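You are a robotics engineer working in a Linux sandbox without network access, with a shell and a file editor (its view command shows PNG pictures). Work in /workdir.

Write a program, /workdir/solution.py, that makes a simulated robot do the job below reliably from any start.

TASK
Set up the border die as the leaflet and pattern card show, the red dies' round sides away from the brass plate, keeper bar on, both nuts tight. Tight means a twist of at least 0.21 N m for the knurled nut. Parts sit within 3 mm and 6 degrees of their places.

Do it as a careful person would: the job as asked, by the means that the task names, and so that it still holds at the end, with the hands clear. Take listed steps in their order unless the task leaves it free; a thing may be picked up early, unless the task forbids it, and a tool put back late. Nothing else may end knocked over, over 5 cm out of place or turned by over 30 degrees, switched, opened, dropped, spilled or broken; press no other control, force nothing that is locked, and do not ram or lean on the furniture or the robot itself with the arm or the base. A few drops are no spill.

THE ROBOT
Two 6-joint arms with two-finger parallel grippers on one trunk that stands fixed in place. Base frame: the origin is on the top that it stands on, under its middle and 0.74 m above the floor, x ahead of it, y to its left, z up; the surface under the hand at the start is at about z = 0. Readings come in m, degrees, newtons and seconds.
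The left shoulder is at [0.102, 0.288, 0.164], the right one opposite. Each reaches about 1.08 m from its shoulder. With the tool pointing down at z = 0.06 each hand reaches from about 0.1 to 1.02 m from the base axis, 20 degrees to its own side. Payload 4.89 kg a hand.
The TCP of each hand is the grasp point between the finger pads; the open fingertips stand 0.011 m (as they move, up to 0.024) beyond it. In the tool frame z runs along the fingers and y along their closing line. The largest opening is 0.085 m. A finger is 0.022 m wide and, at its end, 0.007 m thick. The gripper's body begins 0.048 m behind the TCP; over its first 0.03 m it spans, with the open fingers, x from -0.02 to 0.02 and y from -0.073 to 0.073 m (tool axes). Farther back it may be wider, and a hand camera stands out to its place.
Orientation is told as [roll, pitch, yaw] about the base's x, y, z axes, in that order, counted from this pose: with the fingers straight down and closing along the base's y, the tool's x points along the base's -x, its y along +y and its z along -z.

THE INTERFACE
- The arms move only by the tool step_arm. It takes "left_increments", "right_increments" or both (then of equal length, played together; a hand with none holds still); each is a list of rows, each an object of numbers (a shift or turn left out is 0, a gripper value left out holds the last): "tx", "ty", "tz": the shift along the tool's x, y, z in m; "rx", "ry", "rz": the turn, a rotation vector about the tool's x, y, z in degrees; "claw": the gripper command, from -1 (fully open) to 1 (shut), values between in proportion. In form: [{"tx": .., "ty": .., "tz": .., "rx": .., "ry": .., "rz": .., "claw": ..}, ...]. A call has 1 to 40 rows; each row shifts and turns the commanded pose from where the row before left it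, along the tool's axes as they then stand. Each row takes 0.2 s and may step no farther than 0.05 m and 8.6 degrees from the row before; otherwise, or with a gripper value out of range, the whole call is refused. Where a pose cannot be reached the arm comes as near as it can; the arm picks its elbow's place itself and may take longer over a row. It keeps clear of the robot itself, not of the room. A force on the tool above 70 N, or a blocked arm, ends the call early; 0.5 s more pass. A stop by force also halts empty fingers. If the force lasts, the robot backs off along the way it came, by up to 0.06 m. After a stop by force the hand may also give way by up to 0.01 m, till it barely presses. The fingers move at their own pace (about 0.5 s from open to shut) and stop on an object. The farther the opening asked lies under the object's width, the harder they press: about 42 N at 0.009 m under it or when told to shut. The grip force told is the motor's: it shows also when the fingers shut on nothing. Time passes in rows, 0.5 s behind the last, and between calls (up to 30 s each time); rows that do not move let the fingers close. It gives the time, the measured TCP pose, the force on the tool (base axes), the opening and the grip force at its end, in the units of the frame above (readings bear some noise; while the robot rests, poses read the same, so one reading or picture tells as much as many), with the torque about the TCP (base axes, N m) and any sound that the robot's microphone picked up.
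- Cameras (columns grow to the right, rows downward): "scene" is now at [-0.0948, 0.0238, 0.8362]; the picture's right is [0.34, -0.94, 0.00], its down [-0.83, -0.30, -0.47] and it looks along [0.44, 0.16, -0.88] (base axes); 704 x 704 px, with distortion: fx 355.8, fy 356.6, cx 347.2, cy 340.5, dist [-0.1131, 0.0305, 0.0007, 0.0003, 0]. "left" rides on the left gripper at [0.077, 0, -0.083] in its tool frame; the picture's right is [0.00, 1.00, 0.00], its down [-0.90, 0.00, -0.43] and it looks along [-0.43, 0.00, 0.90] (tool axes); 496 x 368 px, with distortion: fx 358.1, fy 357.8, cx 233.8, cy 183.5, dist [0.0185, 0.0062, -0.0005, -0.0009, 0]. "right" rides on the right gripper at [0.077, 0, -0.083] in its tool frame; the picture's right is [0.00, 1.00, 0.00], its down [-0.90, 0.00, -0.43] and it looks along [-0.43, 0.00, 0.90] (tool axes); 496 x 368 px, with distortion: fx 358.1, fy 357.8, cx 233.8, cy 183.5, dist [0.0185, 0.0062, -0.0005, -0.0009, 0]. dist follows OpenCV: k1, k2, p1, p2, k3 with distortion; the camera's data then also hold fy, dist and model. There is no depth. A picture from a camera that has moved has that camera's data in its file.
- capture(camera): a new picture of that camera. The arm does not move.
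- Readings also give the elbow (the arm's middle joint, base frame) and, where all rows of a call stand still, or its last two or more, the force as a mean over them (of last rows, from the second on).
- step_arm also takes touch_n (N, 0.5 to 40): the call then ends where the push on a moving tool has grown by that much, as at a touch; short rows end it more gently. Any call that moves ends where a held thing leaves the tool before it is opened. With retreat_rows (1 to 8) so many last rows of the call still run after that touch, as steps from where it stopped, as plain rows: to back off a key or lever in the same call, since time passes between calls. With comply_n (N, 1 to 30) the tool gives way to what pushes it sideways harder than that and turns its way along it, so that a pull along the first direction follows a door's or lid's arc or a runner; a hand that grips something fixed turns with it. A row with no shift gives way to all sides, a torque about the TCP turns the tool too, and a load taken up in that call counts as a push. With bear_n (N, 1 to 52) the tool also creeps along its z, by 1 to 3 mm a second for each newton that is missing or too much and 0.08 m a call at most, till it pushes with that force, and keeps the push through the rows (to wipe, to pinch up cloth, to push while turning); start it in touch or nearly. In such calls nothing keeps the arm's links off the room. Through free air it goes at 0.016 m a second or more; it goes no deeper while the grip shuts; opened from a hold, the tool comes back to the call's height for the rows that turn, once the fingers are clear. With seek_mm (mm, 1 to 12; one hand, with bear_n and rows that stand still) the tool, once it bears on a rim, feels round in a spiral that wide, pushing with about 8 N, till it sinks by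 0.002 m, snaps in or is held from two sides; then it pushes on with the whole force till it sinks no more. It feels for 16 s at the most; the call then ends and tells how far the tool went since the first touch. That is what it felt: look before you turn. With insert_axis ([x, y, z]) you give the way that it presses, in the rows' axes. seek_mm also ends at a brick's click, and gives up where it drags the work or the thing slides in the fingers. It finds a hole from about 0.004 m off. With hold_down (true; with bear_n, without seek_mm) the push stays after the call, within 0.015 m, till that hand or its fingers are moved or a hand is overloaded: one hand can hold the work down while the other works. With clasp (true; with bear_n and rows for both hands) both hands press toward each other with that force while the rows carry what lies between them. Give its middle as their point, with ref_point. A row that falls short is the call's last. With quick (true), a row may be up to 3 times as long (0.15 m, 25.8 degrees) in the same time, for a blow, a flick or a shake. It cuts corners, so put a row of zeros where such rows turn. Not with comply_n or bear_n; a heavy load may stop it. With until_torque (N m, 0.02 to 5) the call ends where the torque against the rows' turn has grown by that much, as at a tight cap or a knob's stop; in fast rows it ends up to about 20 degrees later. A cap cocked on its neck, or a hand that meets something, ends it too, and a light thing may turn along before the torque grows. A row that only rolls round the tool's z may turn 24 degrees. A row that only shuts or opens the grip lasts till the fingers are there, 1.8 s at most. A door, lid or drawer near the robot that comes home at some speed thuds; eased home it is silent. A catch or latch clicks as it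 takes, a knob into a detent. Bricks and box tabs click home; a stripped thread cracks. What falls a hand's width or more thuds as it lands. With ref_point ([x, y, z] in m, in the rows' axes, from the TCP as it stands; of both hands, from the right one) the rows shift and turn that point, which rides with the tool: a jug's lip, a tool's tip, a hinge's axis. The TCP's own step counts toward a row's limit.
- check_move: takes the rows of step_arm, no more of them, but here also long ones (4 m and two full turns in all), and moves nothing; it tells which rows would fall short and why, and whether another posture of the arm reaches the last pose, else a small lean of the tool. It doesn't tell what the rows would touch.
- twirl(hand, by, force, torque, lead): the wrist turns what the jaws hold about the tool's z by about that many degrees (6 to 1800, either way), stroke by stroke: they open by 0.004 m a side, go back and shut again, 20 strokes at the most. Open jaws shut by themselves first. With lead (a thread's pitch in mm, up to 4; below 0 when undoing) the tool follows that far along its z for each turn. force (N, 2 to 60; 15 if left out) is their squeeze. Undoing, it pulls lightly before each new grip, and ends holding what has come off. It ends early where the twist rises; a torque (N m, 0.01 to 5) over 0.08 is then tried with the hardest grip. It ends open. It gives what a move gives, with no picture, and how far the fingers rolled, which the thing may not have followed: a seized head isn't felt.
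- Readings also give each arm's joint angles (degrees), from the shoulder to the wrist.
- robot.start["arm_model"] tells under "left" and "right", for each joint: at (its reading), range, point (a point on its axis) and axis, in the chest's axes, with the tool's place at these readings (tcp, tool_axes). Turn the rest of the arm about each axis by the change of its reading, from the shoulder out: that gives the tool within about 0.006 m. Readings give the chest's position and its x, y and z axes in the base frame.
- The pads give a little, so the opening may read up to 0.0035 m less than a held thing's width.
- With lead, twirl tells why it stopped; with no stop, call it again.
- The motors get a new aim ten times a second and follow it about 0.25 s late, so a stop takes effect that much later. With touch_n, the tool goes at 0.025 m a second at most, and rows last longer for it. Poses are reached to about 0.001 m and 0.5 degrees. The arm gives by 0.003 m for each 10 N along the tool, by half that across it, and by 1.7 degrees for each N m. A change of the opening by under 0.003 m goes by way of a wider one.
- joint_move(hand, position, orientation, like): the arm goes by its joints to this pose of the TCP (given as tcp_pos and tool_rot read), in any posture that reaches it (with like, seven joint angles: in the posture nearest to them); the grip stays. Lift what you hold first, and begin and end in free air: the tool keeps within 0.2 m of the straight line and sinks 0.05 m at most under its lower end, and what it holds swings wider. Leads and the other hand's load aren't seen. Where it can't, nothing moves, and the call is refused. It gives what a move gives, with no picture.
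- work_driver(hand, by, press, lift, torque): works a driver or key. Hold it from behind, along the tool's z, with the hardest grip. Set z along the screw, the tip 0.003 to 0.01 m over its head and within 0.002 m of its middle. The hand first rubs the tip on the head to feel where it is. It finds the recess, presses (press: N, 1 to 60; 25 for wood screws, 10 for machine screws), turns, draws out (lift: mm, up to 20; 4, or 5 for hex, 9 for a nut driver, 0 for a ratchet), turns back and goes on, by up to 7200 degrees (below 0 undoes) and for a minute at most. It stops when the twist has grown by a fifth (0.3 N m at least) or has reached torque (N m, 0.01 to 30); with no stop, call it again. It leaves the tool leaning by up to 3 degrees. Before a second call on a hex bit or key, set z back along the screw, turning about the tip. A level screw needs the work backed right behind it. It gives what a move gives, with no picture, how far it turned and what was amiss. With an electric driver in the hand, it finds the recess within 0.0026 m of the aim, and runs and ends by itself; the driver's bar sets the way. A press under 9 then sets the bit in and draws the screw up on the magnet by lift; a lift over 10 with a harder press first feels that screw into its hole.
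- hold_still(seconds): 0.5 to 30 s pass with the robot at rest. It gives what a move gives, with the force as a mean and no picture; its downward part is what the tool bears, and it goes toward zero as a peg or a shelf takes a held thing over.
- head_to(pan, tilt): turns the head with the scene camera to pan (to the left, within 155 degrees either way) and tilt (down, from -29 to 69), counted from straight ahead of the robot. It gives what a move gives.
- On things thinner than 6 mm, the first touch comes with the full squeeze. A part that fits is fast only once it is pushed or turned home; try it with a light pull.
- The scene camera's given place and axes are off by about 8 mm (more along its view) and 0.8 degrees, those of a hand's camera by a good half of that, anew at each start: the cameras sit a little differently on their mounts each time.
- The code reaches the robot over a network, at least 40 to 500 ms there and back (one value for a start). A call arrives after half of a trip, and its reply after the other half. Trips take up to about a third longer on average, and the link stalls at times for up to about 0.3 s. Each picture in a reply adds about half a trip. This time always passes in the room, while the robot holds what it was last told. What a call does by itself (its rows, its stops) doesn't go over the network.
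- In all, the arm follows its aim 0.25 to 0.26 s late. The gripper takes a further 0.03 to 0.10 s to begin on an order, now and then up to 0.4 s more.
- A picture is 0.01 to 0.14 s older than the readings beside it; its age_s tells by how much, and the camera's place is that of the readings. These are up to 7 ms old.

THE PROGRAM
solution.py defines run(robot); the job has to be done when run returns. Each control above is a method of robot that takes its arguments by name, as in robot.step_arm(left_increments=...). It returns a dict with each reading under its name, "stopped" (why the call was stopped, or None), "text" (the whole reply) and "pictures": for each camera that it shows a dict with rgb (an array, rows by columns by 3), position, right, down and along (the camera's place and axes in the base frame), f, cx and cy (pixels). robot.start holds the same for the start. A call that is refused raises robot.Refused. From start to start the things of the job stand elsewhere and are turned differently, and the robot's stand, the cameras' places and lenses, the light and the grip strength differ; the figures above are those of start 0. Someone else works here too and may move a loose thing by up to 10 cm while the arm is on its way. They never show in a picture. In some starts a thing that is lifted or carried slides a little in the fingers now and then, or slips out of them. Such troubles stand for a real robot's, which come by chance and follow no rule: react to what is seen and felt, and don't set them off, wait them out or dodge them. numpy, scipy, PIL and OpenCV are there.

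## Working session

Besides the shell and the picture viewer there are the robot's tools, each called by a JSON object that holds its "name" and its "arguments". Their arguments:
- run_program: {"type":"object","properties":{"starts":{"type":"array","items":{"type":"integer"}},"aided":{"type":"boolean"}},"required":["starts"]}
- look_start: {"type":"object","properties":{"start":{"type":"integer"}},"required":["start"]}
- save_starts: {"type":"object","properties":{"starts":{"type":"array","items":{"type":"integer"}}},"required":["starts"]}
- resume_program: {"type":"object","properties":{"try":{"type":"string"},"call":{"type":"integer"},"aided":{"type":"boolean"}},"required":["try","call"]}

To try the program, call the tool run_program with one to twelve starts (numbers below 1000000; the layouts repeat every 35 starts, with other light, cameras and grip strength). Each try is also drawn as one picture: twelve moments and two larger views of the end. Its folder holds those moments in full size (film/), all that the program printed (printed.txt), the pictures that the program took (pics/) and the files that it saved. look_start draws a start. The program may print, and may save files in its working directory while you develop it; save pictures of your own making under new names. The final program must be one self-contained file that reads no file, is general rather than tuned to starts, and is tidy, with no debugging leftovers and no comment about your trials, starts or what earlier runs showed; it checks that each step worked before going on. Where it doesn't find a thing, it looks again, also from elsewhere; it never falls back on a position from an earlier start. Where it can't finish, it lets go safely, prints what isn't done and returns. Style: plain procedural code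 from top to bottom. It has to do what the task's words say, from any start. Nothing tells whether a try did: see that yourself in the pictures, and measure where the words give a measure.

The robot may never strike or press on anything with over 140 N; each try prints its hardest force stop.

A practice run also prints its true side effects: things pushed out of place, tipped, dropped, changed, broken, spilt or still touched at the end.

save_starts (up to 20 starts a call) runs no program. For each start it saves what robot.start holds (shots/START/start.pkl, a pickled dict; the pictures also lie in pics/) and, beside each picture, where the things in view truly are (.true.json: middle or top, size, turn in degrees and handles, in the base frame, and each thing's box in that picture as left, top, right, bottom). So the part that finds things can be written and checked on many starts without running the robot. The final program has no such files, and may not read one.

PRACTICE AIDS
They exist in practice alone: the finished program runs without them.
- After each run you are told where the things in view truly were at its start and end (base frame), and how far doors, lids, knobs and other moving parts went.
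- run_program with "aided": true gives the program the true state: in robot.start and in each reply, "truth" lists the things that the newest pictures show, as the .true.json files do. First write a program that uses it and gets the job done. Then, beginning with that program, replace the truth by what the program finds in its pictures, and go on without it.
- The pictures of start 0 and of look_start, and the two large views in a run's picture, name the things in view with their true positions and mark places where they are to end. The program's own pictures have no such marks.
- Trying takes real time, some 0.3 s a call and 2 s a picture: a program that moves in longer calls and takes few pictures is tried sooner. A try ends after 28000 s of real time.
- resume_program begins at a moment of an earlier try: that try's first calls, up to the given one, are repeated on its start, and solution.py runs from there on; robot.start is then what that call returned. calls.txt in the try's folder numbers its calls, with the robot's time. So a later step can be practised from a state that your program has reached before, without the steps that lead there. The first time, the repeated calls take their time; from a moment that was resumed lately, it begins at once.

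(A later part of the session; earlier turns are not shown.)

```bash
cd /workdir; sed -n 1,330p src/g_job.py
```

```text
# ---------------------------------------------------------------- getting to know the table

def holder_views(job, hand, scale):
    """Pictures of the holder from straight above, along it both ways at both ends, and from its near side."""
    holder, views = job.holder, []
    front = wrap(yaw_of(holder) + 90, 180)
    for x, distance, yaws, tilts in ((0, 0.27, (0, 25, -25, -50, 50), (25, 15)), (0.1, 0.19, (90, 70), (0,)),
                                     (-0.1, 0.19, (90, 70), (0,)), (0, 0.32, (0, 25, -25), (0, 15)),
                                     (-0.1, 0.19, (-90, -70), (0,)), (0.1, 0.19, (-90, -70), (0,))):
        middle = holder.place + x * heading(front + 90) + HOLDER_TOP * UP
        attitudes = [(front + yaw, tilt) for tilt in tilts for yaw in yaws]
        views.append(look_at(job, hand, middle, distance * scale, attitudes))
    return [view for view in views if view]


def calibrate(job, hand):
    """Finds the holder's exact pose, as this hand reaches it, together with the mount of the hand's camera."""
    for scale in (1, 1.2, 1.4):
        job.mount[hand][:] = 0
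        views = holder_views(job, hand, scale)
        if len(views) < 3:
            continue
        holder = fit_mount(views, job.holder)
        print("holder", hand, holder.place.round(4), round(yaw_of(holder), 2), "q", round(holder.quality, 2), len(views), (job.mount[hand] * 1000).round(1))  #D
        if holder.quality > 0.42:
            job.holder = job.holder_by_hand[hand] = turn_from_brass(views, holder)
            for view in views:
                note_things(job, view)
            return
    raise RuntimeError("the holder could not be measured")


def fit_mount(views, rough):
    """Sets the camera's mount so that the views, taken in one by one, agree on the holder's pose; gives that pose."""
    corners = np.c_[box_outline(0.24, HOLDER_WIDTH), np.full(4, HOLDER_TOP)]
    holder, shown, guess = new_thing("holder", rough.place, rough.axes), [], np.zeros(9)

    def errors(values):
        views[0].mount[:] = values[:6]
        holder.place, holder.axes = np.r_[rough.place[:2] + values[6:8], 0], turned(yaw_of(rough) + np.degrees(values[8]))
        misses = [project(view, holder.place + corners @ holder.axes.T) - pixels for view, pixels in zip(views, shown)]
        return np.r_[np.ravel(misses), values[:6] / [0.004, 0.004, 0.008, 0.006, 0.006, 0.006]]

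    for view in views:
        heights, pitches = ((-0.004, 0, 0.004), 0) if shown else (np.linspace(-0.02, 0.02, 11), 4)
        fits = [refine([view], measure_bar(view, holder, height, pitches), (0.01, 0.01, 0.01, 0.01, 0.01, 0.05))
                for height in heights]
        alone = max(fits, key=lambda fit: fit.support)
        print("   alone", alone.place.round(4), round(alone.quality, 2))  #D
        shown.append(project(view, alone.place + corners @ alone.axes.T))
        guess = least_squares(errors, guess, x_scale=0.001, loss="soft_l1").x
        errors(guess)
    return refine(views, holder, (0.01, 0.01, 0.0001, 0, 0, 0.05), mount_leeway=(0.005,) * 3 + (0.01,) * 3)


def turn_from_brass(views, holder):
    """The holder, turned end for end if need be, so that the brass plate is on its -y side."""
    brass = {}
    for side in (-1, 1):
        plate = np.array([point_of(holder, x, side * HOLDER_WIDTH / 2, z)
                          for x in np.linspace(-0.04, 0.04, 17) for z in (0.01, 0.014, 0.018)])
        facing = [view for view in views
                  if side * (camera_of(view)[0] - holder.place) @ holder.axes[:, 1] > HOLDER_WIDTH / 2 + 0.03]
        brass[side] = max([share(view, "brass", plate) for view in facing], default=0.2)
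    print("brass", brass)  #D
    return new_thing("holder", holder.place, holder.axes @ turned(0 if brass[-1] > brass[1] else 180), True)


def use_hand(job, hand):
    other = HANDS[hand == "left"]
    if not job.parked[other]:
        park(job, other)
    job.parked[hand] = False
    job.holder = job.holder_by_hand.get(hand, job.holder)


def head_view(job, outward):
    """A picture from the head, with both arms upright and turned outward by about that angle."""
    for hand in sorted(HANDS, key=job.parked.get):
        park(job, hand, outward)
    job.parked = dict.fromkeys(HANDS, outward < 0)
    return look(job, "scene")


def note_parts(job, view):
    if "keeper bar" not in job.done:
        job.keeper = find_keeper(job, view) or job.keeper
    note_things(job, view)


def get_ready(job):
    """Lifts the hands, finds the holder, the leaflet and the card, and then the parts."""
    for hand in HANDS:
        pose = pose_of(job, hand)
        move(job, hand, raised(pose, max(0, 0.42 - pose[2])))
    job.now = job.robot.head_to(pan=0, tilt=65)
    note_wall(job, look(job, "scene"))
    for angle, pan, tilt in ((-5, 0, 65), (15, 0, 55), (-5, 20, 62), (15, -20, 62)):
        job.now = job.robot.head_to(pan=pan, tilt=tilt)
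        view = head_view(job, angle)
        rough = find_holder(view)
        if rough:
            break
    else:
        raise RuntimeError("the holder was not found")
    job.holder = rough = measure_bar(view, rough, 0)
    note_wall(job, view)
    note_backdrop(job, view)
    for hand in HANDS:
        use_hand(job, hand)
        calibrate(job, hand)
    view.mount[:3] += (job.holder.place - rough.place) * [1, 1, 0] @ view.given_axes
    note_backdrop(job, view)
    note_parts(job, view)
    print("rough", rough.place.round(4), round(rough.quality, 2), "wall", job.wall, "keeper", job.keeper and job.keeper.place.round(3), [(t.kind, t.place[:2].round(3).tolist()) for t in job.things])  #D
    dev_view(job, view)  #D


def failures(job, thing):
    """How often a thing has been tried in vain at its place. Close to the leaflet or the card it may be a print."""
    doubt = 2 * (not thing.measured and before_backdrop(job, thing.place) < 0.025)
    return doubt + sum(kind == thing.kind and apart(place, thing.place) < 0.025 for kind, place in job.failures)


def known(job, kind, tries):
    """The things of a kind with fewer failures than that, the most promising first."""
    things = [thing for thing in job.things + [job.keeper] if thing and thing.kind == kind and failures(job, thing) < tries]
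    return sorted(things, key=lambda thing: (not thing.astray, failures(job, thing) // 2, apart(thing.place, job.focus)))


def search(job, kind, tries):
    """Looks for a kind of part with the head, then with each hand's camera all over its side of the table."""
    print("search", kind)  #D
    for angle in (-5, 45):
        if not known(job, kind, tries):
            note_parts(job, head_view(job, angle))
    for hand in HANDS:
        spots = [(0.13, -SIDE[hand] * angle) for angle in (-40, 30, 100)]
        spots += [(0.36, -SIDE[hand] * angle) for angle in (80, 45, 10, -25)] + [(0.55, -SIDE[hand] * 50)]
        for radius, angle in spots:
            if known(job, kind, tries):
                return
            use_hand(job, hand)
            attitudes = [(angle + turn, tilt) for tilt in ((45, 30) if radius < 0.2 else (15, 0)) for turn in (0, 30, -30)]
            view = look_at(job, hand, np.r_[BASE[hand], 0] + radius * heading(angle), 0.36, attitudes)
            if view:
                note_parts(job, view)


# ---------------------------------------------------------------- picking up

def pad_pose(point, yaw, tilt):
    """The pose that puts the lowest spot of the finger pads at a point."""
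    return np.r_[point + tool_axes(yaw, tilt) @ [PAD_HALF * np.sign(tilt), 0, -FINGERTIP], yaw, tilt]


def grasp_options(thing):
    """Ways to hold a thing: (cost, pose, opening, the hand's tilt when it stands, whether fit to seat it)."""
    yaw, turns, nut = yaw_of(thing), range(0, 360, 15), thing.kind == "nut"
    if thing.kind == "keeper":
        return [(20 * abs(x) + tilt / 10, pad_pose(point_of(thing, x, 0, 0.002), yaw + turn, tilt), 0.047, tilt, True)
                for x in (0, 0.015, -0.015, 0.03, -0.03) for turn in (0, 180) for tilt in (0, 20, 30)]
    if thing.astray:
        corner = np.maximum(point_of(thing, 0, 0, (NUT_TOP if nut else DIE_TOP) - 0.011), [-1, -1, 0.002])
        return [(tilt / 30 + (thing.stretch - 1) * abs(wrap(turn, 180)) / 5, pad_pose(corner, yaw + turn + 90 * nut, tilt),
                 0.038 if nut else 0.028, 40 if nut and thing.stretch > 1.2 else tilt, False)
                for turn in turns for tilt in (0, 30)]
    if nut:
        return [(cost, pad_pose(point_of(thing, 0, 0, 0.003), turn, tilt), 0.04, tilt, tilt == 0)
                for turn in turns for tilt, cost in ((0, 0), (30, 1), (45, 1.5))]
    if thing.axes[2, 2] < 0.5:
        corner, head = thing.place + 0.018 * thing.axes[:, 2] - 0.008 * UP, bearing(thing.axes[:, 2])
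        return [(0, pad_pose(corner, head, 50), 0.032, -40, False),
                (0.5, pad_pose(corner, head + 180, -40), 0.032, 50, False)]
    options = []
    for turn in turns:
        askew = abs(wrap(turn, 90)) * thing.measured
        square = not thing.measured or turn % (180 if thing.kind == "red" else 90) == 0
        options += [(cost + askew / 15, pad_pose(point_of(thing, 0, 0, 0.027), yaw + turn, tilt),
                     0.03 if askew else 0.026, tilt, square and tilt == 0) for tilt, cost in ((0, 0), (45, 1), (30, 1.4))]
    return options


def seat_yaws(job, kind, turn):
    """The hand's yaws at which it may seat a thing that it holds turned by that much."""
    turns = {"red": [turn], "nut": [0, 180, 90, 270]}.get(kind, [0, 180])
    return [yaw_of(job.holder) + each for each in turns]


def reaches_seat(job, hand, kind, seat, turn):
    arm = arm_shape(hand, np.r_[point_of(job.holder, *seat) + 0.04 * UP, 0, 0])
    return (arm.radius > 0.235 and arm.elbow[1] - 0.09 > job.wall
            and any(abs(wrap(yaw - arm.plane)) < 170 for yaw in seat_yaws(job, kind, turn)))


def hover_over(thing, pose):
    return backed(pose, 0.15 if thing.kind == "keeper" else BACK_OFF)


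def plan_grasp(job, thing, seat):
    """The best grasp of a thing that a hand can get to, with the way there; None if there is none."""
    grasps = []
    for hand in HANDS:
        cylinders = obstacles(job, hand, thing)
        for cost, pose, opening, upright, square in grasp_options(thing):
            arm, points, hover = arm_shape(hand, pose), gripper_points(opening), hover_over(thing, pose)
            twist = abs(wrap(pose[3] - arm.plane))
            if twist > 168 or (arm.radius < 0.25 and not pose[4]) or apart(pose, POLE) < 0.06:
                continue
            room = min(room_for(job, hand, each, points, cylinders) for each in (pose, (pose + hover) / 2, hover))
            direct = square and reaches_seat(job, hand, thing.kind, seat, pose[3] - yaw_of(thing))
            cost += 1.5 * (not direct) + 200 * max(0, 0.01 - room) + 8 * max(0, arm.stretch - 0.5) + twist / 400
            cost += (2 if thing.measured else 0.5) * job.parked[hand] + 0.003 * abs(unwound(hand, pose)[3] - pose_of(job, hand)[3])
            cost += 3 * sum(apart(hover, tried) < 0.03 and abs(wrap(hover[3] - tried[3])) < 50 for tried in job.bad_views)
            if room > 0:
                grasps.append(SimpleNamespace(cost=cost, hand=hand, thing=thing, pose=pose, hover=hover,
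                                              opening=opening, upright=upright, direct=direct))
    for grasp in sorted(grasps, key=lambda each: each.cost)[:40]:
        use_hand(job, grasp.hand)
        grasp.route = find_route(job, grasp.hand, grasp.hover, gripper_points(grasp.opening), obstacles(job, grasp.hand), [grasp.pose])
        print("  plan", thing.kind, grasp.hand, grasp.pose.round(3), round(grasp.cost, 2), grasp.direct, bool(grasp.route))  #D
        if grasp.route:
            return grasp
    return None


def approach(job, thing, seat):
    """Brings a hand over a thing and measures it from there, till the hand is lined up; gives the grasp."""
    steady = False
    for looks in range(5):
        grasp = plan_grasp(job, thing, seat)
        if grasp is None:
            break
        off = pose_of(job, grasp.hand) - unwound(grasp.hand, grasp.hover)
        if looks and np.linalg.norm(off[:3]) < 0.01 and np.linalg.norm(off[3:]) < 10:
            return grasp
        if not drive(job, grasp.hand, grasp.route, rest=2, opening=0.085 if not looks else 0.06):
            break
        view = look(job, grasp.hand)
        note_things(job, view)
        found = measure(job, view, thing)
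        dev_view(job, view, found)  #D
        if found is None:
            job.bad_views.append(grasp.hover)
            break
        if steady and apart(found.place, thing.place) < 0.003:
            return grasp
        steady, thing = thing.measured, found
        if thing.kind == "keeper":
            job.keeper = thing
    job.failures.append((thing.kind, head_of(thing)))
    return None


def approach_astray(job, thing, seat):
    """Looks at a fallen part from two places above it and brings a hand over it; gives the grasp."""
    job.failures.append((thing.kind, thing.place))
    hand = min(HANDS, key=lambda each: abs(apart(thing.place, BASE[each]) - 0.42))
    use_hand(job, hand)
    outward, views, blobs = bearing(thing.place[:2] - BASE[hand]), [], []
    for side in (-1, 1):
        point = thing.place + 0.035 * side * heading(outward + 90) + HEAD_MIDDLE * UP
        view = look_at(job, hand, point, 0.22, [(outward + turn, 25) for turn in (0, 40, -40, 80, -80)])
        near = [blob for blob in (loose_blobs(job, view, thing.kind) if view else []) if apart(blob.place, thing.place) < 0.04]
        if not near:
            forget(job, thing, 0.001 if view and thing.astray else -1)
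            return None
        views.append(view)
        blobs.append(min(near, key=lambda blob: apart(blob.place, thing.place)))
    found = measure_astray(views, blobs)
    if found:
        forget(job, thing, 0.001)
        forget(job, found, 0.025)
        job.things.append(found)
    grasp = found and plan_grasp(job, found, seat)
    return grasp if grasp and drive(job, grasp.hand, grasp.route, rest=2, opening=grasp.opening) else None


def holds(job, grasp):
    return job.now[grasp.hand + "_grip_width"] > 0.006 and job.now[grasp.hand + "_finger_force"] > 5


def let_go(job, grasp):
    """Opens the fingers just enough and draws them back along themselves."""
    set_opening(job, grasp.hand, grasp.opening)
    move(job, grasp.hand, hover_over(grasp.thing, pose_of(job, grasp.hand)), rest=2)


def take(job, grasp):
    """Goes down to the thing, closes on it and lifts it; notes how it sits in the hand."""
    hand, thing = grasp.hand, grasp.thing
    set_opening(job, hand, grasp.opening)
    if (settle(job, hand, backed(grasp.pose, 0.03 if thing.kind in PATTERN else 0.018))
            and move(job, hand, grasp.pose, step=0.005, touch_n=8)):
        settle(job, hand, grasp.pose)
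    pose = pose_of(job, hand)
    if np.linalg.norm((pose - grasp.pose)[:3]) < 0.004:
        width = set_opening(job, hand, 0)
        grasp.offset = (thing.place - pose[:3]) @ tool_axes(*pose[3:]) * [1, 0, 1]
        grasp.turn = round((grasp.pose[3] - yaw_of(thing)) / 90) * 90
        grasp.direct &= abs(width - {"keeper": KEEPER_WIDTH, "nut": NUT_WIDTH}.get(thing.kind, HEAD_WIDTH)) < 0.003
        print("  took", job.now[hand + "_grip_width"], job.now[hand + "_finger_force"], grasp.offset.round(4), job.now[hand + "_ft_force"])  #D
    if not holds(job, grasp):
        job.failures.append((thing.kind, head_of(thing)))
        return False
    forget(job, new_thing(thing.kind, head_of(thing)), 0.025)
    job.keeper = None if thing.kind == "keeper" else job.keeper
    return (move(job, hand, raised(pose, 0.01), step=0.01) and move(job, hand, raised(backed(pose, BACK_OFF), 0.003))
            and holds(job, grasp))


# ---------------------------------------------------------------- putting down

def pose_to_put(grasp, place, yaw):
    """The hand's pose at which the held thing stands upright at a place."""
    return np.r_[place - tool_axes(yaw, grasp.upright) @ grasp.offset, yaw, grasp.upright]


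def load_points(job, grasp):
    """Points on the gripper and on the underside of what it holds, in the tool frame."""
    length, width = (KEEPER_LENGTH, KEEPER_WIDTH) if grasp.thing.kind == "keeper" else (0.026, 0.026)
    under = np.array([(x, y, 0) for x in np.linspace(-length / 2, length / 2, int(length / 0.02) + 1)
                      for y in (-width / 2, width / 2)])
    return np.vstack([gripper_points(job.now[grasp.hand + "_grip_width"]), grasp.offset + under @ tool_axes(0, grasp.upright)])


def carry(job, grasp, targets):
    """Carries the thing over the first of the targets (place, hand's yaw) that is in reach; gives that target."""
    points, cylinders = load_points(job, grasp), obstacles(job, grasp.hand)
    for place, yaw in targets:
```

```bash
cd /workdir; sed -n 331,600p src/g_job.py; cat st.py dv.sh ed.py
```

```text
        pose = pose_to_put(grasp, place, yaw)
        over = raised(pose, max(CARRY_HEIGHT - pose[2], STUD_TOP + 0.016 - place[2]))
        route = (room_for(job, grasp.hand, over, points, cylinders) > 0.002
                 and find_route(job, grasp.hand, over, points, cylinders, [pose]))
        if route:
            return (place, yaw) if drive(job, grasp.hand, route, rest=2) and holds(job, grasp) else None
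    return None


def check_hold(job, grasp):
    """Looks how the thing sits between the fingers now, and notes it if it has slid or swung."""
    view, pose = look(job, grasp.hand), pose_of(job, grasp.hand)
    axes, kind = tool_axes(*pose[3:]), grasp.thing.kind
    pinch = pose[:3] + axes @ [0, 0, min(grasp.offset[2], FINGERTIP) - 0.008]

    def swung(lean):
        place = pinch + tool_axes(pose[3], pose[4] + lean) @ (grasp.offset + (pose[:3] - pinch) @ axes)
        return new_thing(kind, place, turned(pose[3], pose[4] - grasp.upright + lean) @ turned(-grasp.turn))

    shifts = shift_grid(0.006 * axes[:, 0], 0.009 * axes[:, 2], 0.0008) + 0.006 * axes[:, 2]
    guesses = [swung(lean) for lean in range(-24, 25, 1 if kind == "keeper" else 3)]
    still, slid = (refine([view], guess, (0.0005, 0.0003, 0.002, 0, 0.03, 0.01), axes)
                   for guess in (swung(0), best_match(view, guesses, shifts)))
    offset = (slid.place - pose[:3]) @ axes * [1, 0, 1]
    upright = pose[4] - np.degrees(np.arctan2(slid.axes[:, 2] @ heading(pose[3]), slid.axes[2, 2]))
    print("  hold", ((offset - grasp.offset) * 1000).round(1), round(upright - grasp.upright, 1), "q", round(still.quality, 2), round(slid.quality, 2), still.support, slid.support, job.now[grasp.hand + "_grip_width"])  #D
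    dev_view(job, view, slid)  #D
    dev_hold(job, swung(0), axes)  #D
    if slid.quality < 0.4 or slid.support < 1.25 * still.support:
        offset, upright = (still.place - pose[:3]) @ axes * [1, 0, 1], grasp.upright
    if np.linalg.norm(offset - grasp.offset) > 0.004 and max(slid.quality, still.quality) > 0.4 or abs(upright - grasp.upright) > 2:
        print("  slid", ((offset - grasp.offset) * 1000).round(1), round(upright - grasp.upright, 1))  #D
        grasp.offset, grasp.upright = offset, upright


def height_over(job, grasp, place):
    pose = pose_of(job, grasp.hand)
    return (pose[:3] + tool_axes(*pose[3:]) @ grasp.offset - place)[2]


def lower(job, grasp, place, yaw, entry, touch, beyond=0.003):
    """Lowers the thing to its place, from the entry's height on till it touches; tells how high it stays."""
    hand, pose = grasp.hand, pose_to_put(grasp, place, yaw)
    if (move(job, hand, raised(pose, pose_of(job, hand)[2] - pose[2])) and settle(job, hand, raised(pose, entry + 0.005))):
        move(job, hand, raised(pose, -beyond), step=0.003, touch_n=touch)
    print("  lowered", round(height_over(job, grasp, place) * 1000, 1), ((pose_of(job, grasp.hand) - pose) * [1000, 1000, 1000, 1, 1]).round(1), bool(job.now["stopped"]), job.now[grasp.hand + "_ft_force"])  #D
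    return height_over(job, grasp, place)


def feel_in(job, grasp, place, push, spiral):
    down = -UP @ tool_axes(0, grasp.upright)
    play(job, grasp.hand, [{}] * 3, bear_n=push, seek_mm=spiral, insert_axis=down.tolist())
    print("  felt", round(height_over(job, grasp, place) * 1000, 1), (job.now["stopped"] or "")[28:90])  #D
    return height_over(job, grasp, place)


def free_spots(job, grasp):
    """Places on the table, with a yaw of the hand, where the thing can be left within good reach of both hands."""
    cylinders, points = obstacles(job, grasp.hand), gripper_points(grasp.opening)
    here, spots, targets = pose_of(job, grasp.hand), [], []
    for x in np.arange(0.12, 0.56, 0.02):
        for y in np.arange(-0.3, 0.31, 0.02):
            place = np.array([x, y, 0])
            if (all(0.3 < apart(place, BASE[hand]) < 0.78 for hand in HANDS) and apart(place, POLE) > 0.16
                    and before_backdrop(job, place) > 0.06):
                wanted = 0.08 if grasp.thing.astray else 0.055
                spots.append((apart(place, here) + 10 * max(0, wanted - room_at(job, cylinders, place[None])), place))
    for _, place in sorted(spots, key=lambda spot: spot[0])[:80]:
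        if all(apart(place, listed) > 0.045 for listed, _ in targets):
            poses = [unwound(grasp.hand, pose_to_put(grasp, place, here[3] + turn)) for turn in range(0, 360, 30)]
            poses = [pose for pose in poses if abs(pose[3] - arm_shape(grasp.hand, pose).plane) < 160 and all(
                room_for(job, grasp.hand, backed(pose, by), points, cylinders) > 0.006 for by in (0, 0.04, 0.08))]
            targets += [(place, pose[3]) for pose in sorted(poses, key=lambda pose: abs(pose[3] - here[3]))[:4:2]]
    return targets[:20]


def set_aside(job, grasp):
    """Stands the held thing on a free spot, from where it can be taken straight from above, or else puts it back."""
    thing = grasp.thing
    spots = free_spots(job, grasp) if thing.kind != "keeper" else []
    target = carry(job, grasp, spots + [(thing.place * [1, 1, 0], grasp.pose[3])] * (not thing.astray))
    if target:
        lower(job, grasp, *target, 0.012, 4, beyond=0.04)
    elif holds(job, grasp):
        move(job, grasp.hand, raised(pose_of(job, grasp.hand), -0.3), step=0.01, touch_n=4)
    if not (target and holds(job, grasp)):
        return look_below(job, grasp)
    let_go(job, grasp)
    job.focus = target[0]
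    if thing.kind == "keeper":
        job.keeper = thing
    else:
        job.things.append(new_thing(thing.kind, target[0]))


def look_below(job, grasp):
    """After a miss or a slip: opens the hand, draws it back and looks where the thing is now."""
    job.focus = pose_of(job, grasp.hand)[:3]
    job.dropped.add(grasp.thing.kind)
    let_go(job, grasp)
    set_opening(job, grasp.hand, 0.085)
    view = look(job, grasp.hand)
    note_parts(job, view)
    dev_view(job, view, None)  #D


def seat_die(job, grasp, place, yaw):
    entry = HOLDER_TOP - POCKET_FLOOR
    height = lower(job, grasp, place, yaw, entry, 12)
    for _ in range(2):
        if height > 0.003 and holds(job, grasp):
            height = feel_in(job, grasp, place, 10, 4)
    return height < 0.006


def seat_keeper(job, grasp, place, yaw):
    height = lower(job, grasp, place, yaw, STUD_TOP - BOSS_TOP, 8)
    for _ in range(3):
        if height > 0.002 and holds(job, grasp):
            height = feel_in(job, grasp, place, 10, 3)
    return height < 0.003


def mean_twist(job, hand):
    return np.mean([job.robot.hold_still(seconds=0.5)[hand + "_moment"][2] for _ in range(5)])


def tighten(job, grasp, place):
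    """Turns the nut on in small steps with the hardest grip; gives the greatest twist that the wrist measured."""
    hand, pose = grasp.hand, pose_of(job, grasp.hand)
    set_opening(job, hand, 0.038)
    pose = np.r_[place[:2], max(pose[2], place[2] + FINGERTIP + 0.002), arm_shape(hand, pose).plane + 60, 0]
    drive(job, hand, [pose])
    settle(job, hand, pose)
    zero, greatest = mean_twist(job, hand), 0
    set_opening(job, hand, 0)
    for _ in range(55):
        if greatest > TWIST_AIM or not play(job, hand, [{"rz": 2}]) or not holds(job, grasp):
            break
        if job.now[hand + "_moment"][2] - zero > max(greatest, 0.15):
            greatest = max(greatest, mean_twist(job, hand) - zero)
    print("  tighten", round(zero, 3), round(greatest, 3), "steps", _, job.now[hand + "_finger_force"], job.now[hand + "_grip_width"], dev_nuts(job, hand))  #D
    return greatest


def seat_nut(job, grasp, place, yaw):
    if abs(grasp.upright) > 3:
        return False
    lower(job, grasp, place, yaw, STUD_TOP - BOSS_TOP - KEEPER_TOP, 5)
    if not holds(job, grasp) or feel_in(job, grasp, place, 8, 3) > 0.014 or not holds(job, grasp):
        return False
    twists = []
    for _ in range(10):
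        job.now = job.robot.twirl(hand=grasp.hand, by=720, force=25, lead=THREAD_MM, torque=0.2)
        print("  twirl", round(height_over(job, grasp, place) * 1000, 1), job.now["stopped"], job.now["fingers rolled"], job.now[grasp.hand + "_tool_rot"], dev_nuts(job, grasp.hand))  #D
        if job.now["stopped"] or height_over(job, grasp, place) < -0.001:
            twists.append(tighten(job, grasp, place))
            if twists[-1] > TWIST_SURE or sum(twist > TWIST_NEEDED for twist in twists) > 1:
                return True
    let_go(job, grasp)
    raise RuntimeError("a nut did not get tight")


def shows_seated(job, grasp, place):
    """Looks whether the part is on its seat; takes a red die out again if it faces the wrong way."""
    kind, pose = grasp.thing.kind, pose_of(job, grasp.hand)
    let_go(job, grasp)
    view, seated = look(job, grasp.hand), new_thing(kind, place, job.holder.axes)
    if kind == "keeper":
        found = measure_bar(view, seated, place[2])
        dev_view(job, view, found)  #D
        print("  shows", (found.place - place).round(4), round(found.quality, 2))  #D
        return found.quality > 0.3 and apart(found.place, place) < 0.004
    if kind == "nut":
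        print("  shows", share(view, kind, ring(place + NUT_TOP * UP, 0.011)))  #D
        return share(view, kind, ring(place + NUT_TOP * UP, 0.011)) > 0.5
    top = point_of(seated, 0, 0, DIE_TOP) + shift_grid([0.005, 0, 0], [0, 0.005, 0], 0.001)
    print("  shows", round(share(view, kind, top), 2))  #D
    if share(view, kind, top) < 0.2:
        return False
    grasp.thing, grasp.pose = turn_to_arc(view, seated) if kind == "red" else seated, pose
    if grasp.thing.axes[:, 1] @ job.holder.axes[:, 1] > 0.9:
        return True
    take(job, grasp)
    return False


def install(job, grasp, seat, put_in):
    """Carries the held part to its seat and puts it in, with a second go if it catches; tells whether it is in."""
    place = point_of(job.holder, *seat)
    for _ in range(2):
        here = pose_of(job, grasp.hand)[3]
        yaws = sorted(seat_yaws(job, grasp.thing.kind, grasp.turn),
                      key=lambda yaw: abs(unwound(grasp.hand, np.r_[place, yaw, 0])[3] - here))
        target = holds(job, grasp) and carry(job, grasp, [(place, yaw) for yaw in yaws])
        if not target:
            break
        check_hold(job, grasp)
        if put_in(job, grasp, *target):
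            return shows_seated(job, grasp, place)
    print("  recover", job.now["stopped"], job.now[grasp.hand + "_grip_width"])  #D
    return False


def fit_part(job, name, kind, seat, put_in):
    """Finds a part of this kind and puts it to its seat, which is given in the holder's frame."""
    print("==", name, job.now["time"])  #D
    job.focus, tries = job.holder.place, 2
    for _ in range(16):
        if not known(job, kind, tries):
            search(job, kind, tries)
            tries += 2 * (not known(job, kind, tries))
        if not known(job, kind, tries):
            raise RuntimeError(f"the {name} was not found")
        thing = known(job, kind, tries)[0]
        astray = thing.astray or kind in job.dropped - {"keeper"} and failures(job, thing) % 2
        grasp = (approach_astray if astray else approach)(job, thing, seat)
        if grasp is None:
            continue
        if take(job, grasp) and grasp.direct and install(job, grasp, seat, put_in):
            job.seated.append(new_thing(kind, point_of(job.holder, *seat), job.holder.axes))
            job.done.append(name)
            return
        if holds(job, grasp):
            set_aside(job, grasp)
        else:
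            look_below(job, grasp)
    raise RuntimeError(f"the {name} could not be put in")


def run(robot):
    job = SimpleNamespace(robot=robot, now=robot.start, done=[], seated=[], things=[], keeper=None, dropped=set(),
                          failures=[], bad_views=[], focus=None,
                          holder=new_thing("holder", [2, 0, 0]), holder_by_hand={}, wall=-0.56,
                          backdrop=np.full(MAP_SHAPE[1], 0.3), wood_colour={}, parked=dict.fromkeys(HANDS, False),
                          mount={camera: np.zeros(6) for camera in HANDS + ("scene",)}, camera_offset={})
    for hand in HANDS:
        picture = robot.start["pictures"][hand]
        job.camera_offset[hand] = np.subtract(picture["position"], robot.start[hand + "_tcp_pos"]) @ given_axes(picture)
    steps = [(f"{PATTERN[i]} die for pocket {i + 1}", PATTERN[i], ((i - 4) * PITCH, 0, POCKET_FLOOR), seat_die)
             for i in POCKET_ORDER]
    steps.append(("keeper bar", "keeper", (0, 0, BOSS_TOP), seat_keeper))
    steps += [(f"nut {number}", "nut", (x, 0, BOSS_TOP + KEEPER_TOP), seat_nut) for number, x in ((1, -STUD_X), (2, STUD_X))]
    try:
        get_ready(job)
        for step in steps:
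            fit_part(job, *step)
    except (RuntimeError, robot.Refused) as trouble:
        print(f"Stopped, as {trouble}. Not done:", ", ".join(step[0] for step in steps if step[0] not in job.done))
    for hand in HANDS:
        if not job.parked[hand]:
            park(job, hand)
# st.py run... : brief digest of dev.txt
import sys,glob,re
for r in sys.argv[1:]:
  for d in sorted(glob.glob('/workdir/runs/%s*'%r)):
    L=open(d+'/dev.txt').read().splitlines(); print('#####',d.split('/')[-1], 'grip',[l.split()[2] for l in L if l.startswith('  took')][:1], 'holderq',[l.split(' q ')[1][:4] for l in L if l.startswith('holder')], 'plans',sum(l.startswith('  plan') for l in L),'took',sum(l.startswith('  took') for l in L),'felt',sum(l.startswith('  felt') for l in L))
    cur=''
    for l in L:
        show=False
        if l.startswith('=='): cur=l; continue
        if re.match(r'\s*(slid|astray|recover|search|Stopped|!!|tighten|Trace)',l): show=True
        if 'true slide' in l:
            v=list(map(float,re.findall(r'-?\d+\.?\d*',l))); show=max(map(abs,v[:3]))>1.8 or v[3]>2
        if l.startswith('   measured'): show=float(l.split(' q ')[1])<.4 or 'up 1.0' not in l
        if l.startswith('  felt'): show=float(l.split()[1])>(9 if 'nut' in cur else 2)
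        if l.startswith('  shows') and 'keeper' not in cur: show=float(l.split()[1])<.35
        if l.startswith('  shows') and 'keeper' in cur: show=float(l.split()[-1])<.45
        if l.startswith('   arc'):
            v=sorted(map(float,re.findall(r'-?\d+\.\d*',l))); show=v[-1]-v[-2]<.2
        if show:
            if cur: print(cur); 
            print(l[:130]); cur='' if False else cur; cur_shown=True
            if cur: L0=cur; cur=type('S',(str,),{'__bool__':lambda s:False})(cur)
#!/bin/bash
# dv.sh run pattern nlines
sed -n "/$2/,\$p" /workdir/runs/$1*/dev.txt | grep -v "stand/lie\|   arc" | cut -c1-${4:-150} | head -${3:-40}
def sub(f,*pairs):
    f='/workdir/src/'+f; s=open(f).read()
    for a,b in zip(pairs[::2],pairs[1::2]):
        assert s.count(a)==1,(f,s.count(a),a)
        s=s.replace(a,b)
    open(f,'w').write(s)
def fn(f,name,new):
    import re
    f='/workdir/src/'+f; s=open(f).read()
    m=re.search(r'^def '+name+r'\(.*?(?=^\S(?<![ )\]])|\Z)',s[:],re.S|re.M) if False else None
    a=s.index('def '+name+'('); m=re.search(r'\n\n\n(?=\S)|\n*\Z',s[a:]); b=a+m.start()
    s=s[:a]+new.strip('\n')+s[b:] if new else s[:a]+s[a+m.end():]
    open(f,'w').write(s)
```

{"name": "run_program", "arguments": {"starts": [5,9,16,18,24,34], "aided": true}}

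```text
start 5: the program ran to its end; ended at 1743 s after 1065 calls; force stops 0; side effects: none; picture: runs/020_start5/film.png
truly, at the start (base frame, m): red scale die middle [0.405, -0.082, 0.025], turned 70.0 degrees; red scale die middle [0.404, -0.171, 0.025], turned -152.0 degrees; blue ring die middle [0.219, 0.292, 0.025], turned 144.0 degrees; green star die middle [0.164, 0.327, 0.025], turned -71.0 degrees; blue ring die middle [0.265, -0.395, 0.025], turned 73.0 degrees; red scale die middle [0.247, -0.216, 0.025], turned 9.0 degrees; yellow dot die middle [0.44, 0.211, 0.025], turned 66.0 degrees; red scale die middle [0.331, -0.514, 0.025], turned 4.0 degrees; keeper bar middle [0.19, -0.228, 0.005], turned -86.0 degrees; knurled nut middle [0.246, -0.016, 0.007], turned 4.0 degrees; knurled nut middle [0.462, -0.449, 0.007], turned 41.0 degrees; die leaflet middle [0.599, 0.012, 0.133], turned -93.0 degrees; white line die middle [0.32, -0.42, 0.025], turned -96.0 degrees; pattern card middle [0.611, -0.509, 0.05], turned -86.0 degrees
truly, at the end (base frame, m): red scale die middle [0.325, -0.046, 0.035], turned -90.0 degrees; yellow dot die middle [0.325, -0.181, 0.035], turned 0.0 degrees; red scale die middle [0.325, -0.154, 0.035], turned -90.0 degrees; blue ring die middle [0.325, -0.127, 0.035], turned -180.0 degrees; green star die middle [0.325, -0.1, 0.035], turned -90.0 degrees; blue ring die middle [0.325, -0.073, 0.035], turned 90.0 degrees; red scale die middle [0.325, 0.008, 0.035], turned -89.0 degrees; yellow dot die middle [0.325, -0.019, 0.035], turned 0.0 degrees; red scale die middle [0.325, -0.208, 0.035], turned -91.0 degrees; keeper bar middle [0.324, -0.1, 0.039], turned -90.0 degrees; knurled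 nut middle [0.325, 0.052, 0.051], turned 3.0 degrees; knurled nut middle [0.325, -0.252, 0.051], turned 47.0 degrees
calls 1065 cpu 76 []

start 9: the program ran to its end; ended at 1168 s after 1084 calls; force stops 0; side effects: none; picture: runs/020_start9/film.png
truly, at the start (base frame, m): red scale die middle [0.207, 0.27, 0.025], turned 7.0 degrees; red scale die middle [0.291, -0.369, 0.025], turned 159.0 degrees; blue ring die middle [0.476, 0.153, 0.025], turned -103.0 degrees; green star die middle [0.216, 0.383, 0.025], turned -155.0 degrees; red scale die middle [0.379, -0.309, 0.025], turned -74.0 degrees; yellow dot die middle [0.416, 0.039, 0.025], turned -20.0 degrees; red scale die middle [0.206, -0.418, 0.025], turned 32.0 degrees; keeper bar middle [0.214, -0.158, 0.005], turned -102.0 degrees; knurled nut middle [0.05, 0.112, 0.007], turned -47.0 degrees; knurled nut middle [0.438, -0.245, 0.007], turned 50.0 degrees; die leaflet middle [0.641, -0.114, 0.133], turned -95.0 degrees; white line die middle [0.32, -0.42, 0.025], turned -96.0 degrees; pattern card middle [0.581, -0.531, 0.05], turned -108.0 degrees; white line die middle [0.255, 0.22, 0.025], turned 7.0 degrees
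truly, at the end (base frame, m): red scale die middle [0.325, 0.008, 0.035], turned -90.0 degrees; yellow dot die middle [0.325, -0.181, 0.035], turned 179.0 degrees; red scale die middle [0.325, -0.154, 0.035], turned -89.0 degrees; blue ring die middle [0.325, -0.073, 0.035], turned 180.0 degrees; green star die middle [0.325, -0.1, 0.035], turned 180.0 degrees; blue ring die middle [0.325, -0.127, 0.035], turned 0.0 degrees; red scale die middle [0.325, -0.046, 0.035], turned -90.0 degrees; yellow dot die middle [0.325, -0.019, 0.035], turned 0.0 degrees; red scale die middle [0.175, -0.372, 0.01], turned 24.0 degrees; keeper bar middle [0.214, -0.158, 0.005], turned -102.0 degrees; knurled nut middle [0.05, 0.112, 0.007], turned -47.0 degrees; knurled nut middle [0.438, -0.245, 0.007], turned 50.0 degrees
calls 1084 cpu 120 ['Stopped, as the red die for pocket 9 could not be put in. Not done: red die for pocket 9, ']

start 16: the program ran to its end; ended at 1091 s after 711 calls; force stops 0; side effects: none; picture: runs/020_start16/film.png
truly, at the start (base frame, m): red scale die middle [0.137, 0.309, 0.025], turned -45.0 degrees; yellow dot die middle [0.4, 0.054, 0.025], turned -50.0 degrees; red scale die middle [0.206, -0.284, 0.025], turned 105.0 degrees; blue ring die middle [0.379, 0.35, 0.025], turned -178.0 degrees; green star die middle [0.332, 0.374, 0.025], turned -149.0 degrees; blue ring die middle [0.328, -0.365, 0.025], turned 56.0 degrees; red scale die middle [0.361, -0.267, 0.025], turned 109.0 degrees; yellow dot die middle [0.068, 0.184, 0.025], turned -144.0 degrees; red scale die middle [0.075, -0.107, 0.025], turned -27.0 degrees; keeper bar middle [0.199, 0.071, 0.005], turned -96.0 degrees; knurled nut middle [0.059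, 0.306, 0.007], turned 107.0 degrees; knurled nut middle [0.396, 0.1, 0.007], turned -85.0 degrees; die leaflet middle [0.619, 0.146, 0.133], turned -95.0 degrees; pattern card middle [0.651, -0.307, 0.05], turned -65.0 degrees; white line die middle [0.32, -0.22, 0.025], turned -96.0 degrees
truly, at the end (base frame, m): red scale die middle [0.325, 0.154, 0.035], turned -90.0 degrees; yellow dot die middle [0.325, 0.181, 0.035], turned -90.0 degrees; red scale die middle [0.325, -0.008, 0.035], turned -90.0 degrees; blue ring die middle [0.325, 0.127, 0.035], turned -180.0 degrees; green star die middle [0.325, 0.1, 0.035], turned -90.0 degrees; blue ring die middle [0.325, 0.073, 0.035], turned 0.0 degrees; red scale die middle [0.325, 0.208, 0.035], turned -90.0 degrees; yellow dot die middle [0.325, 0.019, 0.035], turned -90.0 degrees; red scale die middle [0.325, 0.046, 0.035], turned -90.0 degrees; keeper bar middle [0.324, 0.1, 0.039], turned -90.0 degrees; knurled nut middle [0.325, -0.052, 0.051], turned 53.0 degrees; knurled nut middle [0.325, 0.252, 0.051], turned -131.0 degrees
calls 711 cpu 41 []

start 18: the program ran to its end; ended at 1119 s after 719 calls; force stops 0; side effects: none; picture: runs/020_start18/film.png
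truly, at the start (base frame, m): red scale die middle [0.417, 0.124, 0.025], turned -161.0 degrees; yellow dot die middle [0.284, -0.223, 0.025], turned -101.0 degrees; red scale die middle [0.329, -0.29, 0.025], turned -111.0 degrees; blue ring die middle [0.19, 0.181, 0.025], turned -81.0 degrees; green star die middle [0.333, 0.287, 0.025], turned 95.0 degrees; blue ring die middle [0.379, -0.3, 0.025], turned 9.0 degrees; red scale die middle [0.138, -0.09, 0.025], turned -19.0 degrees; yellow dot die middle [0.457, 0.078, 0.025], turned 75.0 degrees; red scale die middle [0.061, -0.082, 0.025], turned -93.0 degrees; keeper bar middle [0.221, -0.019, 0.005], turned -85.0 degrees; knurled nut middle [0.08, -0.029, 0.007], turned 148.0 degrees; knurled nut middle [0.263, -0.288, 0.007], turned -74.0 degrees; die leaflet middle [0.607, -0.047, 0.133], turned -97.0 degrees; white line die middle [0.32, -0.37, 0.025], turned -96.0 degrees; pattern card middle [0.587, -0.481, 0.05], turned -74.0 degrees
truly, at the end (base frame, m): red scale die middle [0.325, -0.104, 0.035], turned -90.0 degrees; yellow dot die middle [0.325, 0.031, 0.035], turned 0.0 degrees; red scale die middle [0.325, 0.058, 0.035], turned -90.0 degrees; blue ring die middle [0.325, -0.077, 0.035], turned -90.0 degrees; green star die middle [0.325, -0.05, 0.035], turned -180.0 degrees; blue ring die middle [0.325, -0.023, 0.035], turned 90.0 degrees; red scale die middle [0.325, 0.004, 0.035], turned -90.0 degrees; yellow dot die middle [0.325, -0.131, 0.035], turned 90.0 degrees; red scale die middle [0.325, -0.158, 0.035], turned -90.0 degrees; keeper bar middle [0.325, -0.051, 0.039], turned -90.0 degrees; knurled nut middle [0.325, -0.202, 0.051], turned 122.0 degrees; knurled nut middle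 [0.325, 0.102, 0.051], turned -87.0 degrees
calls 719 cpu 40 []

start 24: the program ran to its end; ended at 1095 s after 711 calls; force stops 0; side effects: none; picture: runs/020_start24/film.png
truly, at the start (base frame, m): red scale die middle [0.466, 0.473, 0.025], turned -51.0 degrees; yellow dot die middle [0.17, 0.046, 0.025], turned 15.0 degrees; red scale die middle [0.15, 0.006, 0.025], turned 117.0 degrees; blue ring die middle [0.29, 0.522, 0.025], turned -106.0 degrees; green star die middle [0.132, 0.121, 0.025], turned 171.0 degrees; blue ring die middle [0.124, -0.301, 0.025], turned -19.0 degrees; red scale die middle [0.043, -0.129, 0.025], turned -139.0 degrees; yellow dot die middle [0.322, 0.396, 0.025], turned 80.0 degrees; red scale die middle [0.173, -0.38, 0.025], turned 6.0 degrees; keeper bar middle [0.249, 0.115, 0.005], turned -88.0 degrees; knurled nut middle [0.408, 0.289, 0.007], turned -65.0 degrees; knurled nut middle [0.349, -0.312, 0.007], turned -69.0 degrees; die leaflet middle [0.602, 0.182, 0.133], turned -76.0 degrees; white line die middle [0.255, 0.42, 0.025], turned 7.0 degrees; white line die middle [0.32, -0.22, 0.025], turned -96.0 degrees
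truly, at the end (base frame, m): red scale die middle [0.325, 0.208, 0.035], turned -90.0 degrees; yellow dot die middle [0.325, 0.181, 0.035], turned 0.0 degrees; red scale die middle [0.325, 0.154, 0.035], turned -90.0 degrees; blue ring die middle [0.325, 0.127, 0.035], turned -180.0 degrees; green star die middle [0.325, 0.1, 0.035], turned 90.0 degrees; blue ring die middle [0.325, 0.073, 0.035], turned 0.0 degrees; red scale die middle [0.325, 0.046, 0.035], turned -90.0 degrees; yellow dot die middle [0.325, 0.019, 0.035], turned 0.0 degrees; red scale die middle [0.325, -0.008, 0.035], turned -90.0 degrees; keeper bar middle [0.325, 0.1, 0.039], turned -90.0 degrees; knurled nut middle [0.325, 0.252, 0.051], turned -84.0 degrees; knurled nut middle [0.325, -0.052, 0.051], turned -91.0 degrees
calls 711 cpu 47 []

start 34: the program ran to its end; ended at 1616 s after 1035 calls; force stops 0; side effects: none; picture: runs/020_start34/film.png
truly, at the start (base frame, m): red scale die middle [0.282, -0.058, 0.025], turned 137.0 degrees; yellow dot die middle [0.279, -0.372, 0.025], turned 16.0 degrees; red scale die middle [0.252, -0.197, 0.025], turned 37.0 degrees; blue ring die middle [0.287, 0.374, 0.025], turned -179.0 degrees; green star die middle [0.312, 0.23, 0.025], turned -153.0 degrees; blue ring die middle [0.382, 0.041, 0.025], turned -153.0 degrees; red scale die middle [0.359, -0.42, 0.025], turned -26.0 degrees; yellow dot die middle [0.254, 0.054, 0.025], turned -178.0 degrees; red scale die middle [0.103, -0.15, 0.025], turned -148.0 degrees; keeper bar middle [0.198, -0.078, 0.005], turned -91.0 degrees; knurled nut middle [0.127, 0.143, 0.007], turned -139.0 degrees; knurled nut middle [0.53, -0.287, 0.007], turned -103.0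 degrees; pattern card middle [0.504, -0.489, 0.05], turned -85.0 degrees; die leaflet middle [0.61, 0.065, 0.133], turned -96.0 degrees; white line die middle [0.32, -0.37, 0.025], turned -96.0 degrees; white line die middle [0.255, 0.27, 0.025], turned 7.0 degrees
truly, at the end (base frame, m): red scale die middle [0.325, -0.158, 0.035], turned -90.0 degrees; yellow dot die middle [0.325, -0.131, 0.035], turned 90.0 degrees; red scale die middle [0.325, 0.004, 0.035], turned -90.0 degrees; blue ring die middle [0.325, -0.077, 0.035], turned -90.0 degrees; green star die middle [0.325, -0.05, 0.035], turned -90.0 degrees; blue ring die middle [0.325, -0.023, 0.035], turned -90.0 degrees; red scale die middle [0.325, 0.058, 0.035], turned -90.0 degrees; yellow dot die middle [0.325, 0.031, 0.035], turned -180.0 degrees; red scale die middle [0.325, -0.104, 0.035], turned -90.0 degrees; keeper bar middle [0.326, -0.049, 0.039], turned -90.0 degrees; knurled nut middle [0.325, 0.102, 0.051], turned 175.0 degrees; knurled nut middle [0.576, -0.362, 0.007], turned -96.0 degrees
calls 1035 cpu 56 ['Stopped, as the nut 1 could not be put in. Not done: nut 1, nut 2\n']
```

```bash
cd /workdir; python st.py 020 | grep -v "!! call.*twist" | cut -c1-140 | head -150
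```

```text
##### 020_start16 grip ['25.8'] holderq ['0.71', '0.65'] plans 40 took 15 felt 5
== nut 1 479.6
  tighten -0.01 0.332 steps 15 26.0 0.0284 [(0.051, -131.0)]
== nut 2 731.7
  tighten 0.002 0.294 steps 38 26.4 0.0281 [(0.051, 53.0)]
##### 020_start18 grip ['32.3'] holderq ['0.71', '0.73'] plans 36 took 14 felt 5
== blue die for pocket 4 120.0
   true slide [0.1 0.5 3.4] tilt 0
  slid [-0.5  0.   4.5] -0.1
== yellow die for pocket 2 186.1
  slid [1.9 0.  2.4] -3.6
== red die for pocket 3 281.1
   arc [0.53 0.18 0.07 0.64]
== red die for pocket 1 345.4
   true slide [ 1.3 -0.5  1.9] tilt 0
== nut 1 441.9
  tighten 0.008 0.302 steps 26 31.4 0.0277 [(0.051, -87.0)]
== nut 2 788.2
search nut
  tighten -0.008 0.318 steps 21 31.8 0.028 [(0.051, 122.0)]
##### 020_start24 grip ['30.1'] holderq ['0.73', '0.75'] plans 40 took 15 felt 3
== blue die for pocket 4 108.5
   true slide [-0.9  0.2 13.6] tilt 0
  slid [-1.6  0.  14.1] 0.6
== blue die for pocket 6 142.3
search blue
== red die for pocket 7 337.6
  !! call 308 stopped in row 2 (left hand): the held thing left the tool; the commanded pose is now the measured one
== nut 1 509.5
  tighten -0.01 0.328 steps 14 29.7 0.0283 [(0.051, -84.0)]
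== nut 2 759.4
  tighten 0.006 0.292 steps 39 30.0 0.0279 [(0.051, -91.0)]
##### 020_start34 grip ['36.1'] holderq ['0.75', '0.76'] plans 37 took 13 felt 2
== blue die for pocket 4 144.5
  slid [0.1 0.  1.8] -3.1
== red die for pocket 3 312.9
   arc [0.24 0.14 0.08 0.22]
== red die for pocket 9 465.6
search red
   arc [-0.19  0.19  0.3   0.11]
   arc [0.14 0.14 0.13 0.14]
== nut 1 659.1
  tighten 0.002 0.362 steps 3 36.6 0.0285 [(0.051, 175.0)]
search nut
search nut
search nut
search nut
search nut
search nut
search nut
search nut
search nut
search nut
search nut
search nut
search nut
search nut
Stopped, as the nut 1 could not be put in. Not done: nut 1, nut 2
##### 020_start5 grip ['39.6'] holderq ['0.63', '0.59'] plans 59 took 20 felt 3
== yellow die for pocket 8 296.0
  slid [-0.3  0.   3.1] -5.3
== red die for pocket 9 490.7
   measured red [ 0.3144 -0.5235  0.0098] 172.0 up 0.0 q 0.6
   astray [ 0.2766 -0.5193  0.013 ] 173 1.82 gap 0.0004
   measured red [ 0.478  -0.2659  0.0098] 172.9 up 0.0 q 0.43
   arc [0.02 0.02 0.   0.02]
   measured red [ 0.4781 -0.2656  0.0098] 173.1 up 0.0 q 0.55
   astray [ 0.4415 -0.2619  0.0125] 171 1.91 gap 0.0002
search red
   measured red [ 0.4773 -0.2662  0.0098] 173.8 up 0.0 q 0.45
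   arc [ 0.   -0.01  0.    0.03]
   measured red [ 0.4769 -0.2656  0.0098] 172.0 up 0.0 q 0.59
   astray [ 0.4405 -0.2611  0.013 ] 171 1.88 gap 0.0007
   measured red [ 0.4566 -0.289   0.0098] -70.9 up 0.0 q 0.54
   arc [0.01 0.02 0.03 0.01]
   measured red [ 0.4577 -0.2892  0.0098] -71.9 up 0.0 q 0.38
search red
   astray [ 0.4203 -0.2608  0.042 ] 144 1.39 gap 0.0007
search red
== keeper bar 1079.6
   true slide [0.2 0.4 2.5] tilt 2
== nut 1 1115.7
  tighten -0.006 0.32 steps 19 39.9 0.028 [(0.051, 3.0)]
== nut 2 1429.1
  tighten 0.016 0.446 steps 22 39.7 0.0279 [(0.051, 47.0)]
##### 020_start9 grip ['31.1'] holderq ['0.72', '0.62'] plans 72 took 12 felt 1
== green die for pocket 5 70.1
  slid [-1.3 -0.   5.4] -5.0
== blue die for pocket 4 114.4
  !! call 97 stopped in row 8 (left hand): the held thing left the tool; the commanded pose is now the measured one
  recover stopped in row 8 (left hand): the held thing left the tool; the commanded pose is now the measured one 0.0
== yellow die for pocket 8 274.1
search yellow
search yellow
== red die for pocket 1 432.6
   astray [ 0.1697 -0.3613  0.0175] 111 1.75 gap 0.0001
== red die for pocket 9 513.1
search red
   measured red [ 0.1851 -0.3956  0.0098] 108.4 up 0.0 q 0.53
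   astray [ 0.1695 -0.3611  0.018 ] 113 1.72 gap 0.0002
search red
   measured red [ 0.1849 -0.3956  0.0098] 108.5 up 0.0 q 0.54
   astray [ 0.1698 -0.3614  0.0165] 113 1.71 gap 0.0
search red
   measured red [ 0.185  -0.3956  0.0097] 108.6 up 0.0 q 0.6
   astray [ 0.1698 -0.3613  0.017 ] 114 1.77 gap 0.0003
search red
   measured red [ 0.1848 -0.3955  0.0098] 108.4 up 0.0 q 0.56
   astray [ 0.1698 -0.3611  0.0175] 111 1.76 gap 0.0001
search red
   measured red [ 0.1851 -0.3955  0.0098] 109.1 up 0.0 q 0.5
   astray [ 0.1696 -0.3612  0.0175] 113 1.73 gap 0.0001
search red
   measured red [ 0.1848 -0.3955  0.0098] 108.5 up 0.0 q 0.55
   astray [ 0.1697 -0.3614  0.018 ] 113 1.74 gap 0.0002
search red
   measured red [ 0.185  -0.3959  0.0098] 108.5 up 0.0 q 0.55
   astray [ 0.1696 -0.3611  0.0165] 113 1.71 gap 0.0001
search red
   measured red [ 0.185  -0.3956  0.0098] 108.3 up 0.0 q 0.53
   astray [ 0.1698 -0.3611  0.018 ] 113 1.73 gap 0.0001
Stopped, as the red die for pocket 9 could not be put in. Not done: red die for pocket 9, keeper bar, nut 1, nut 2
```

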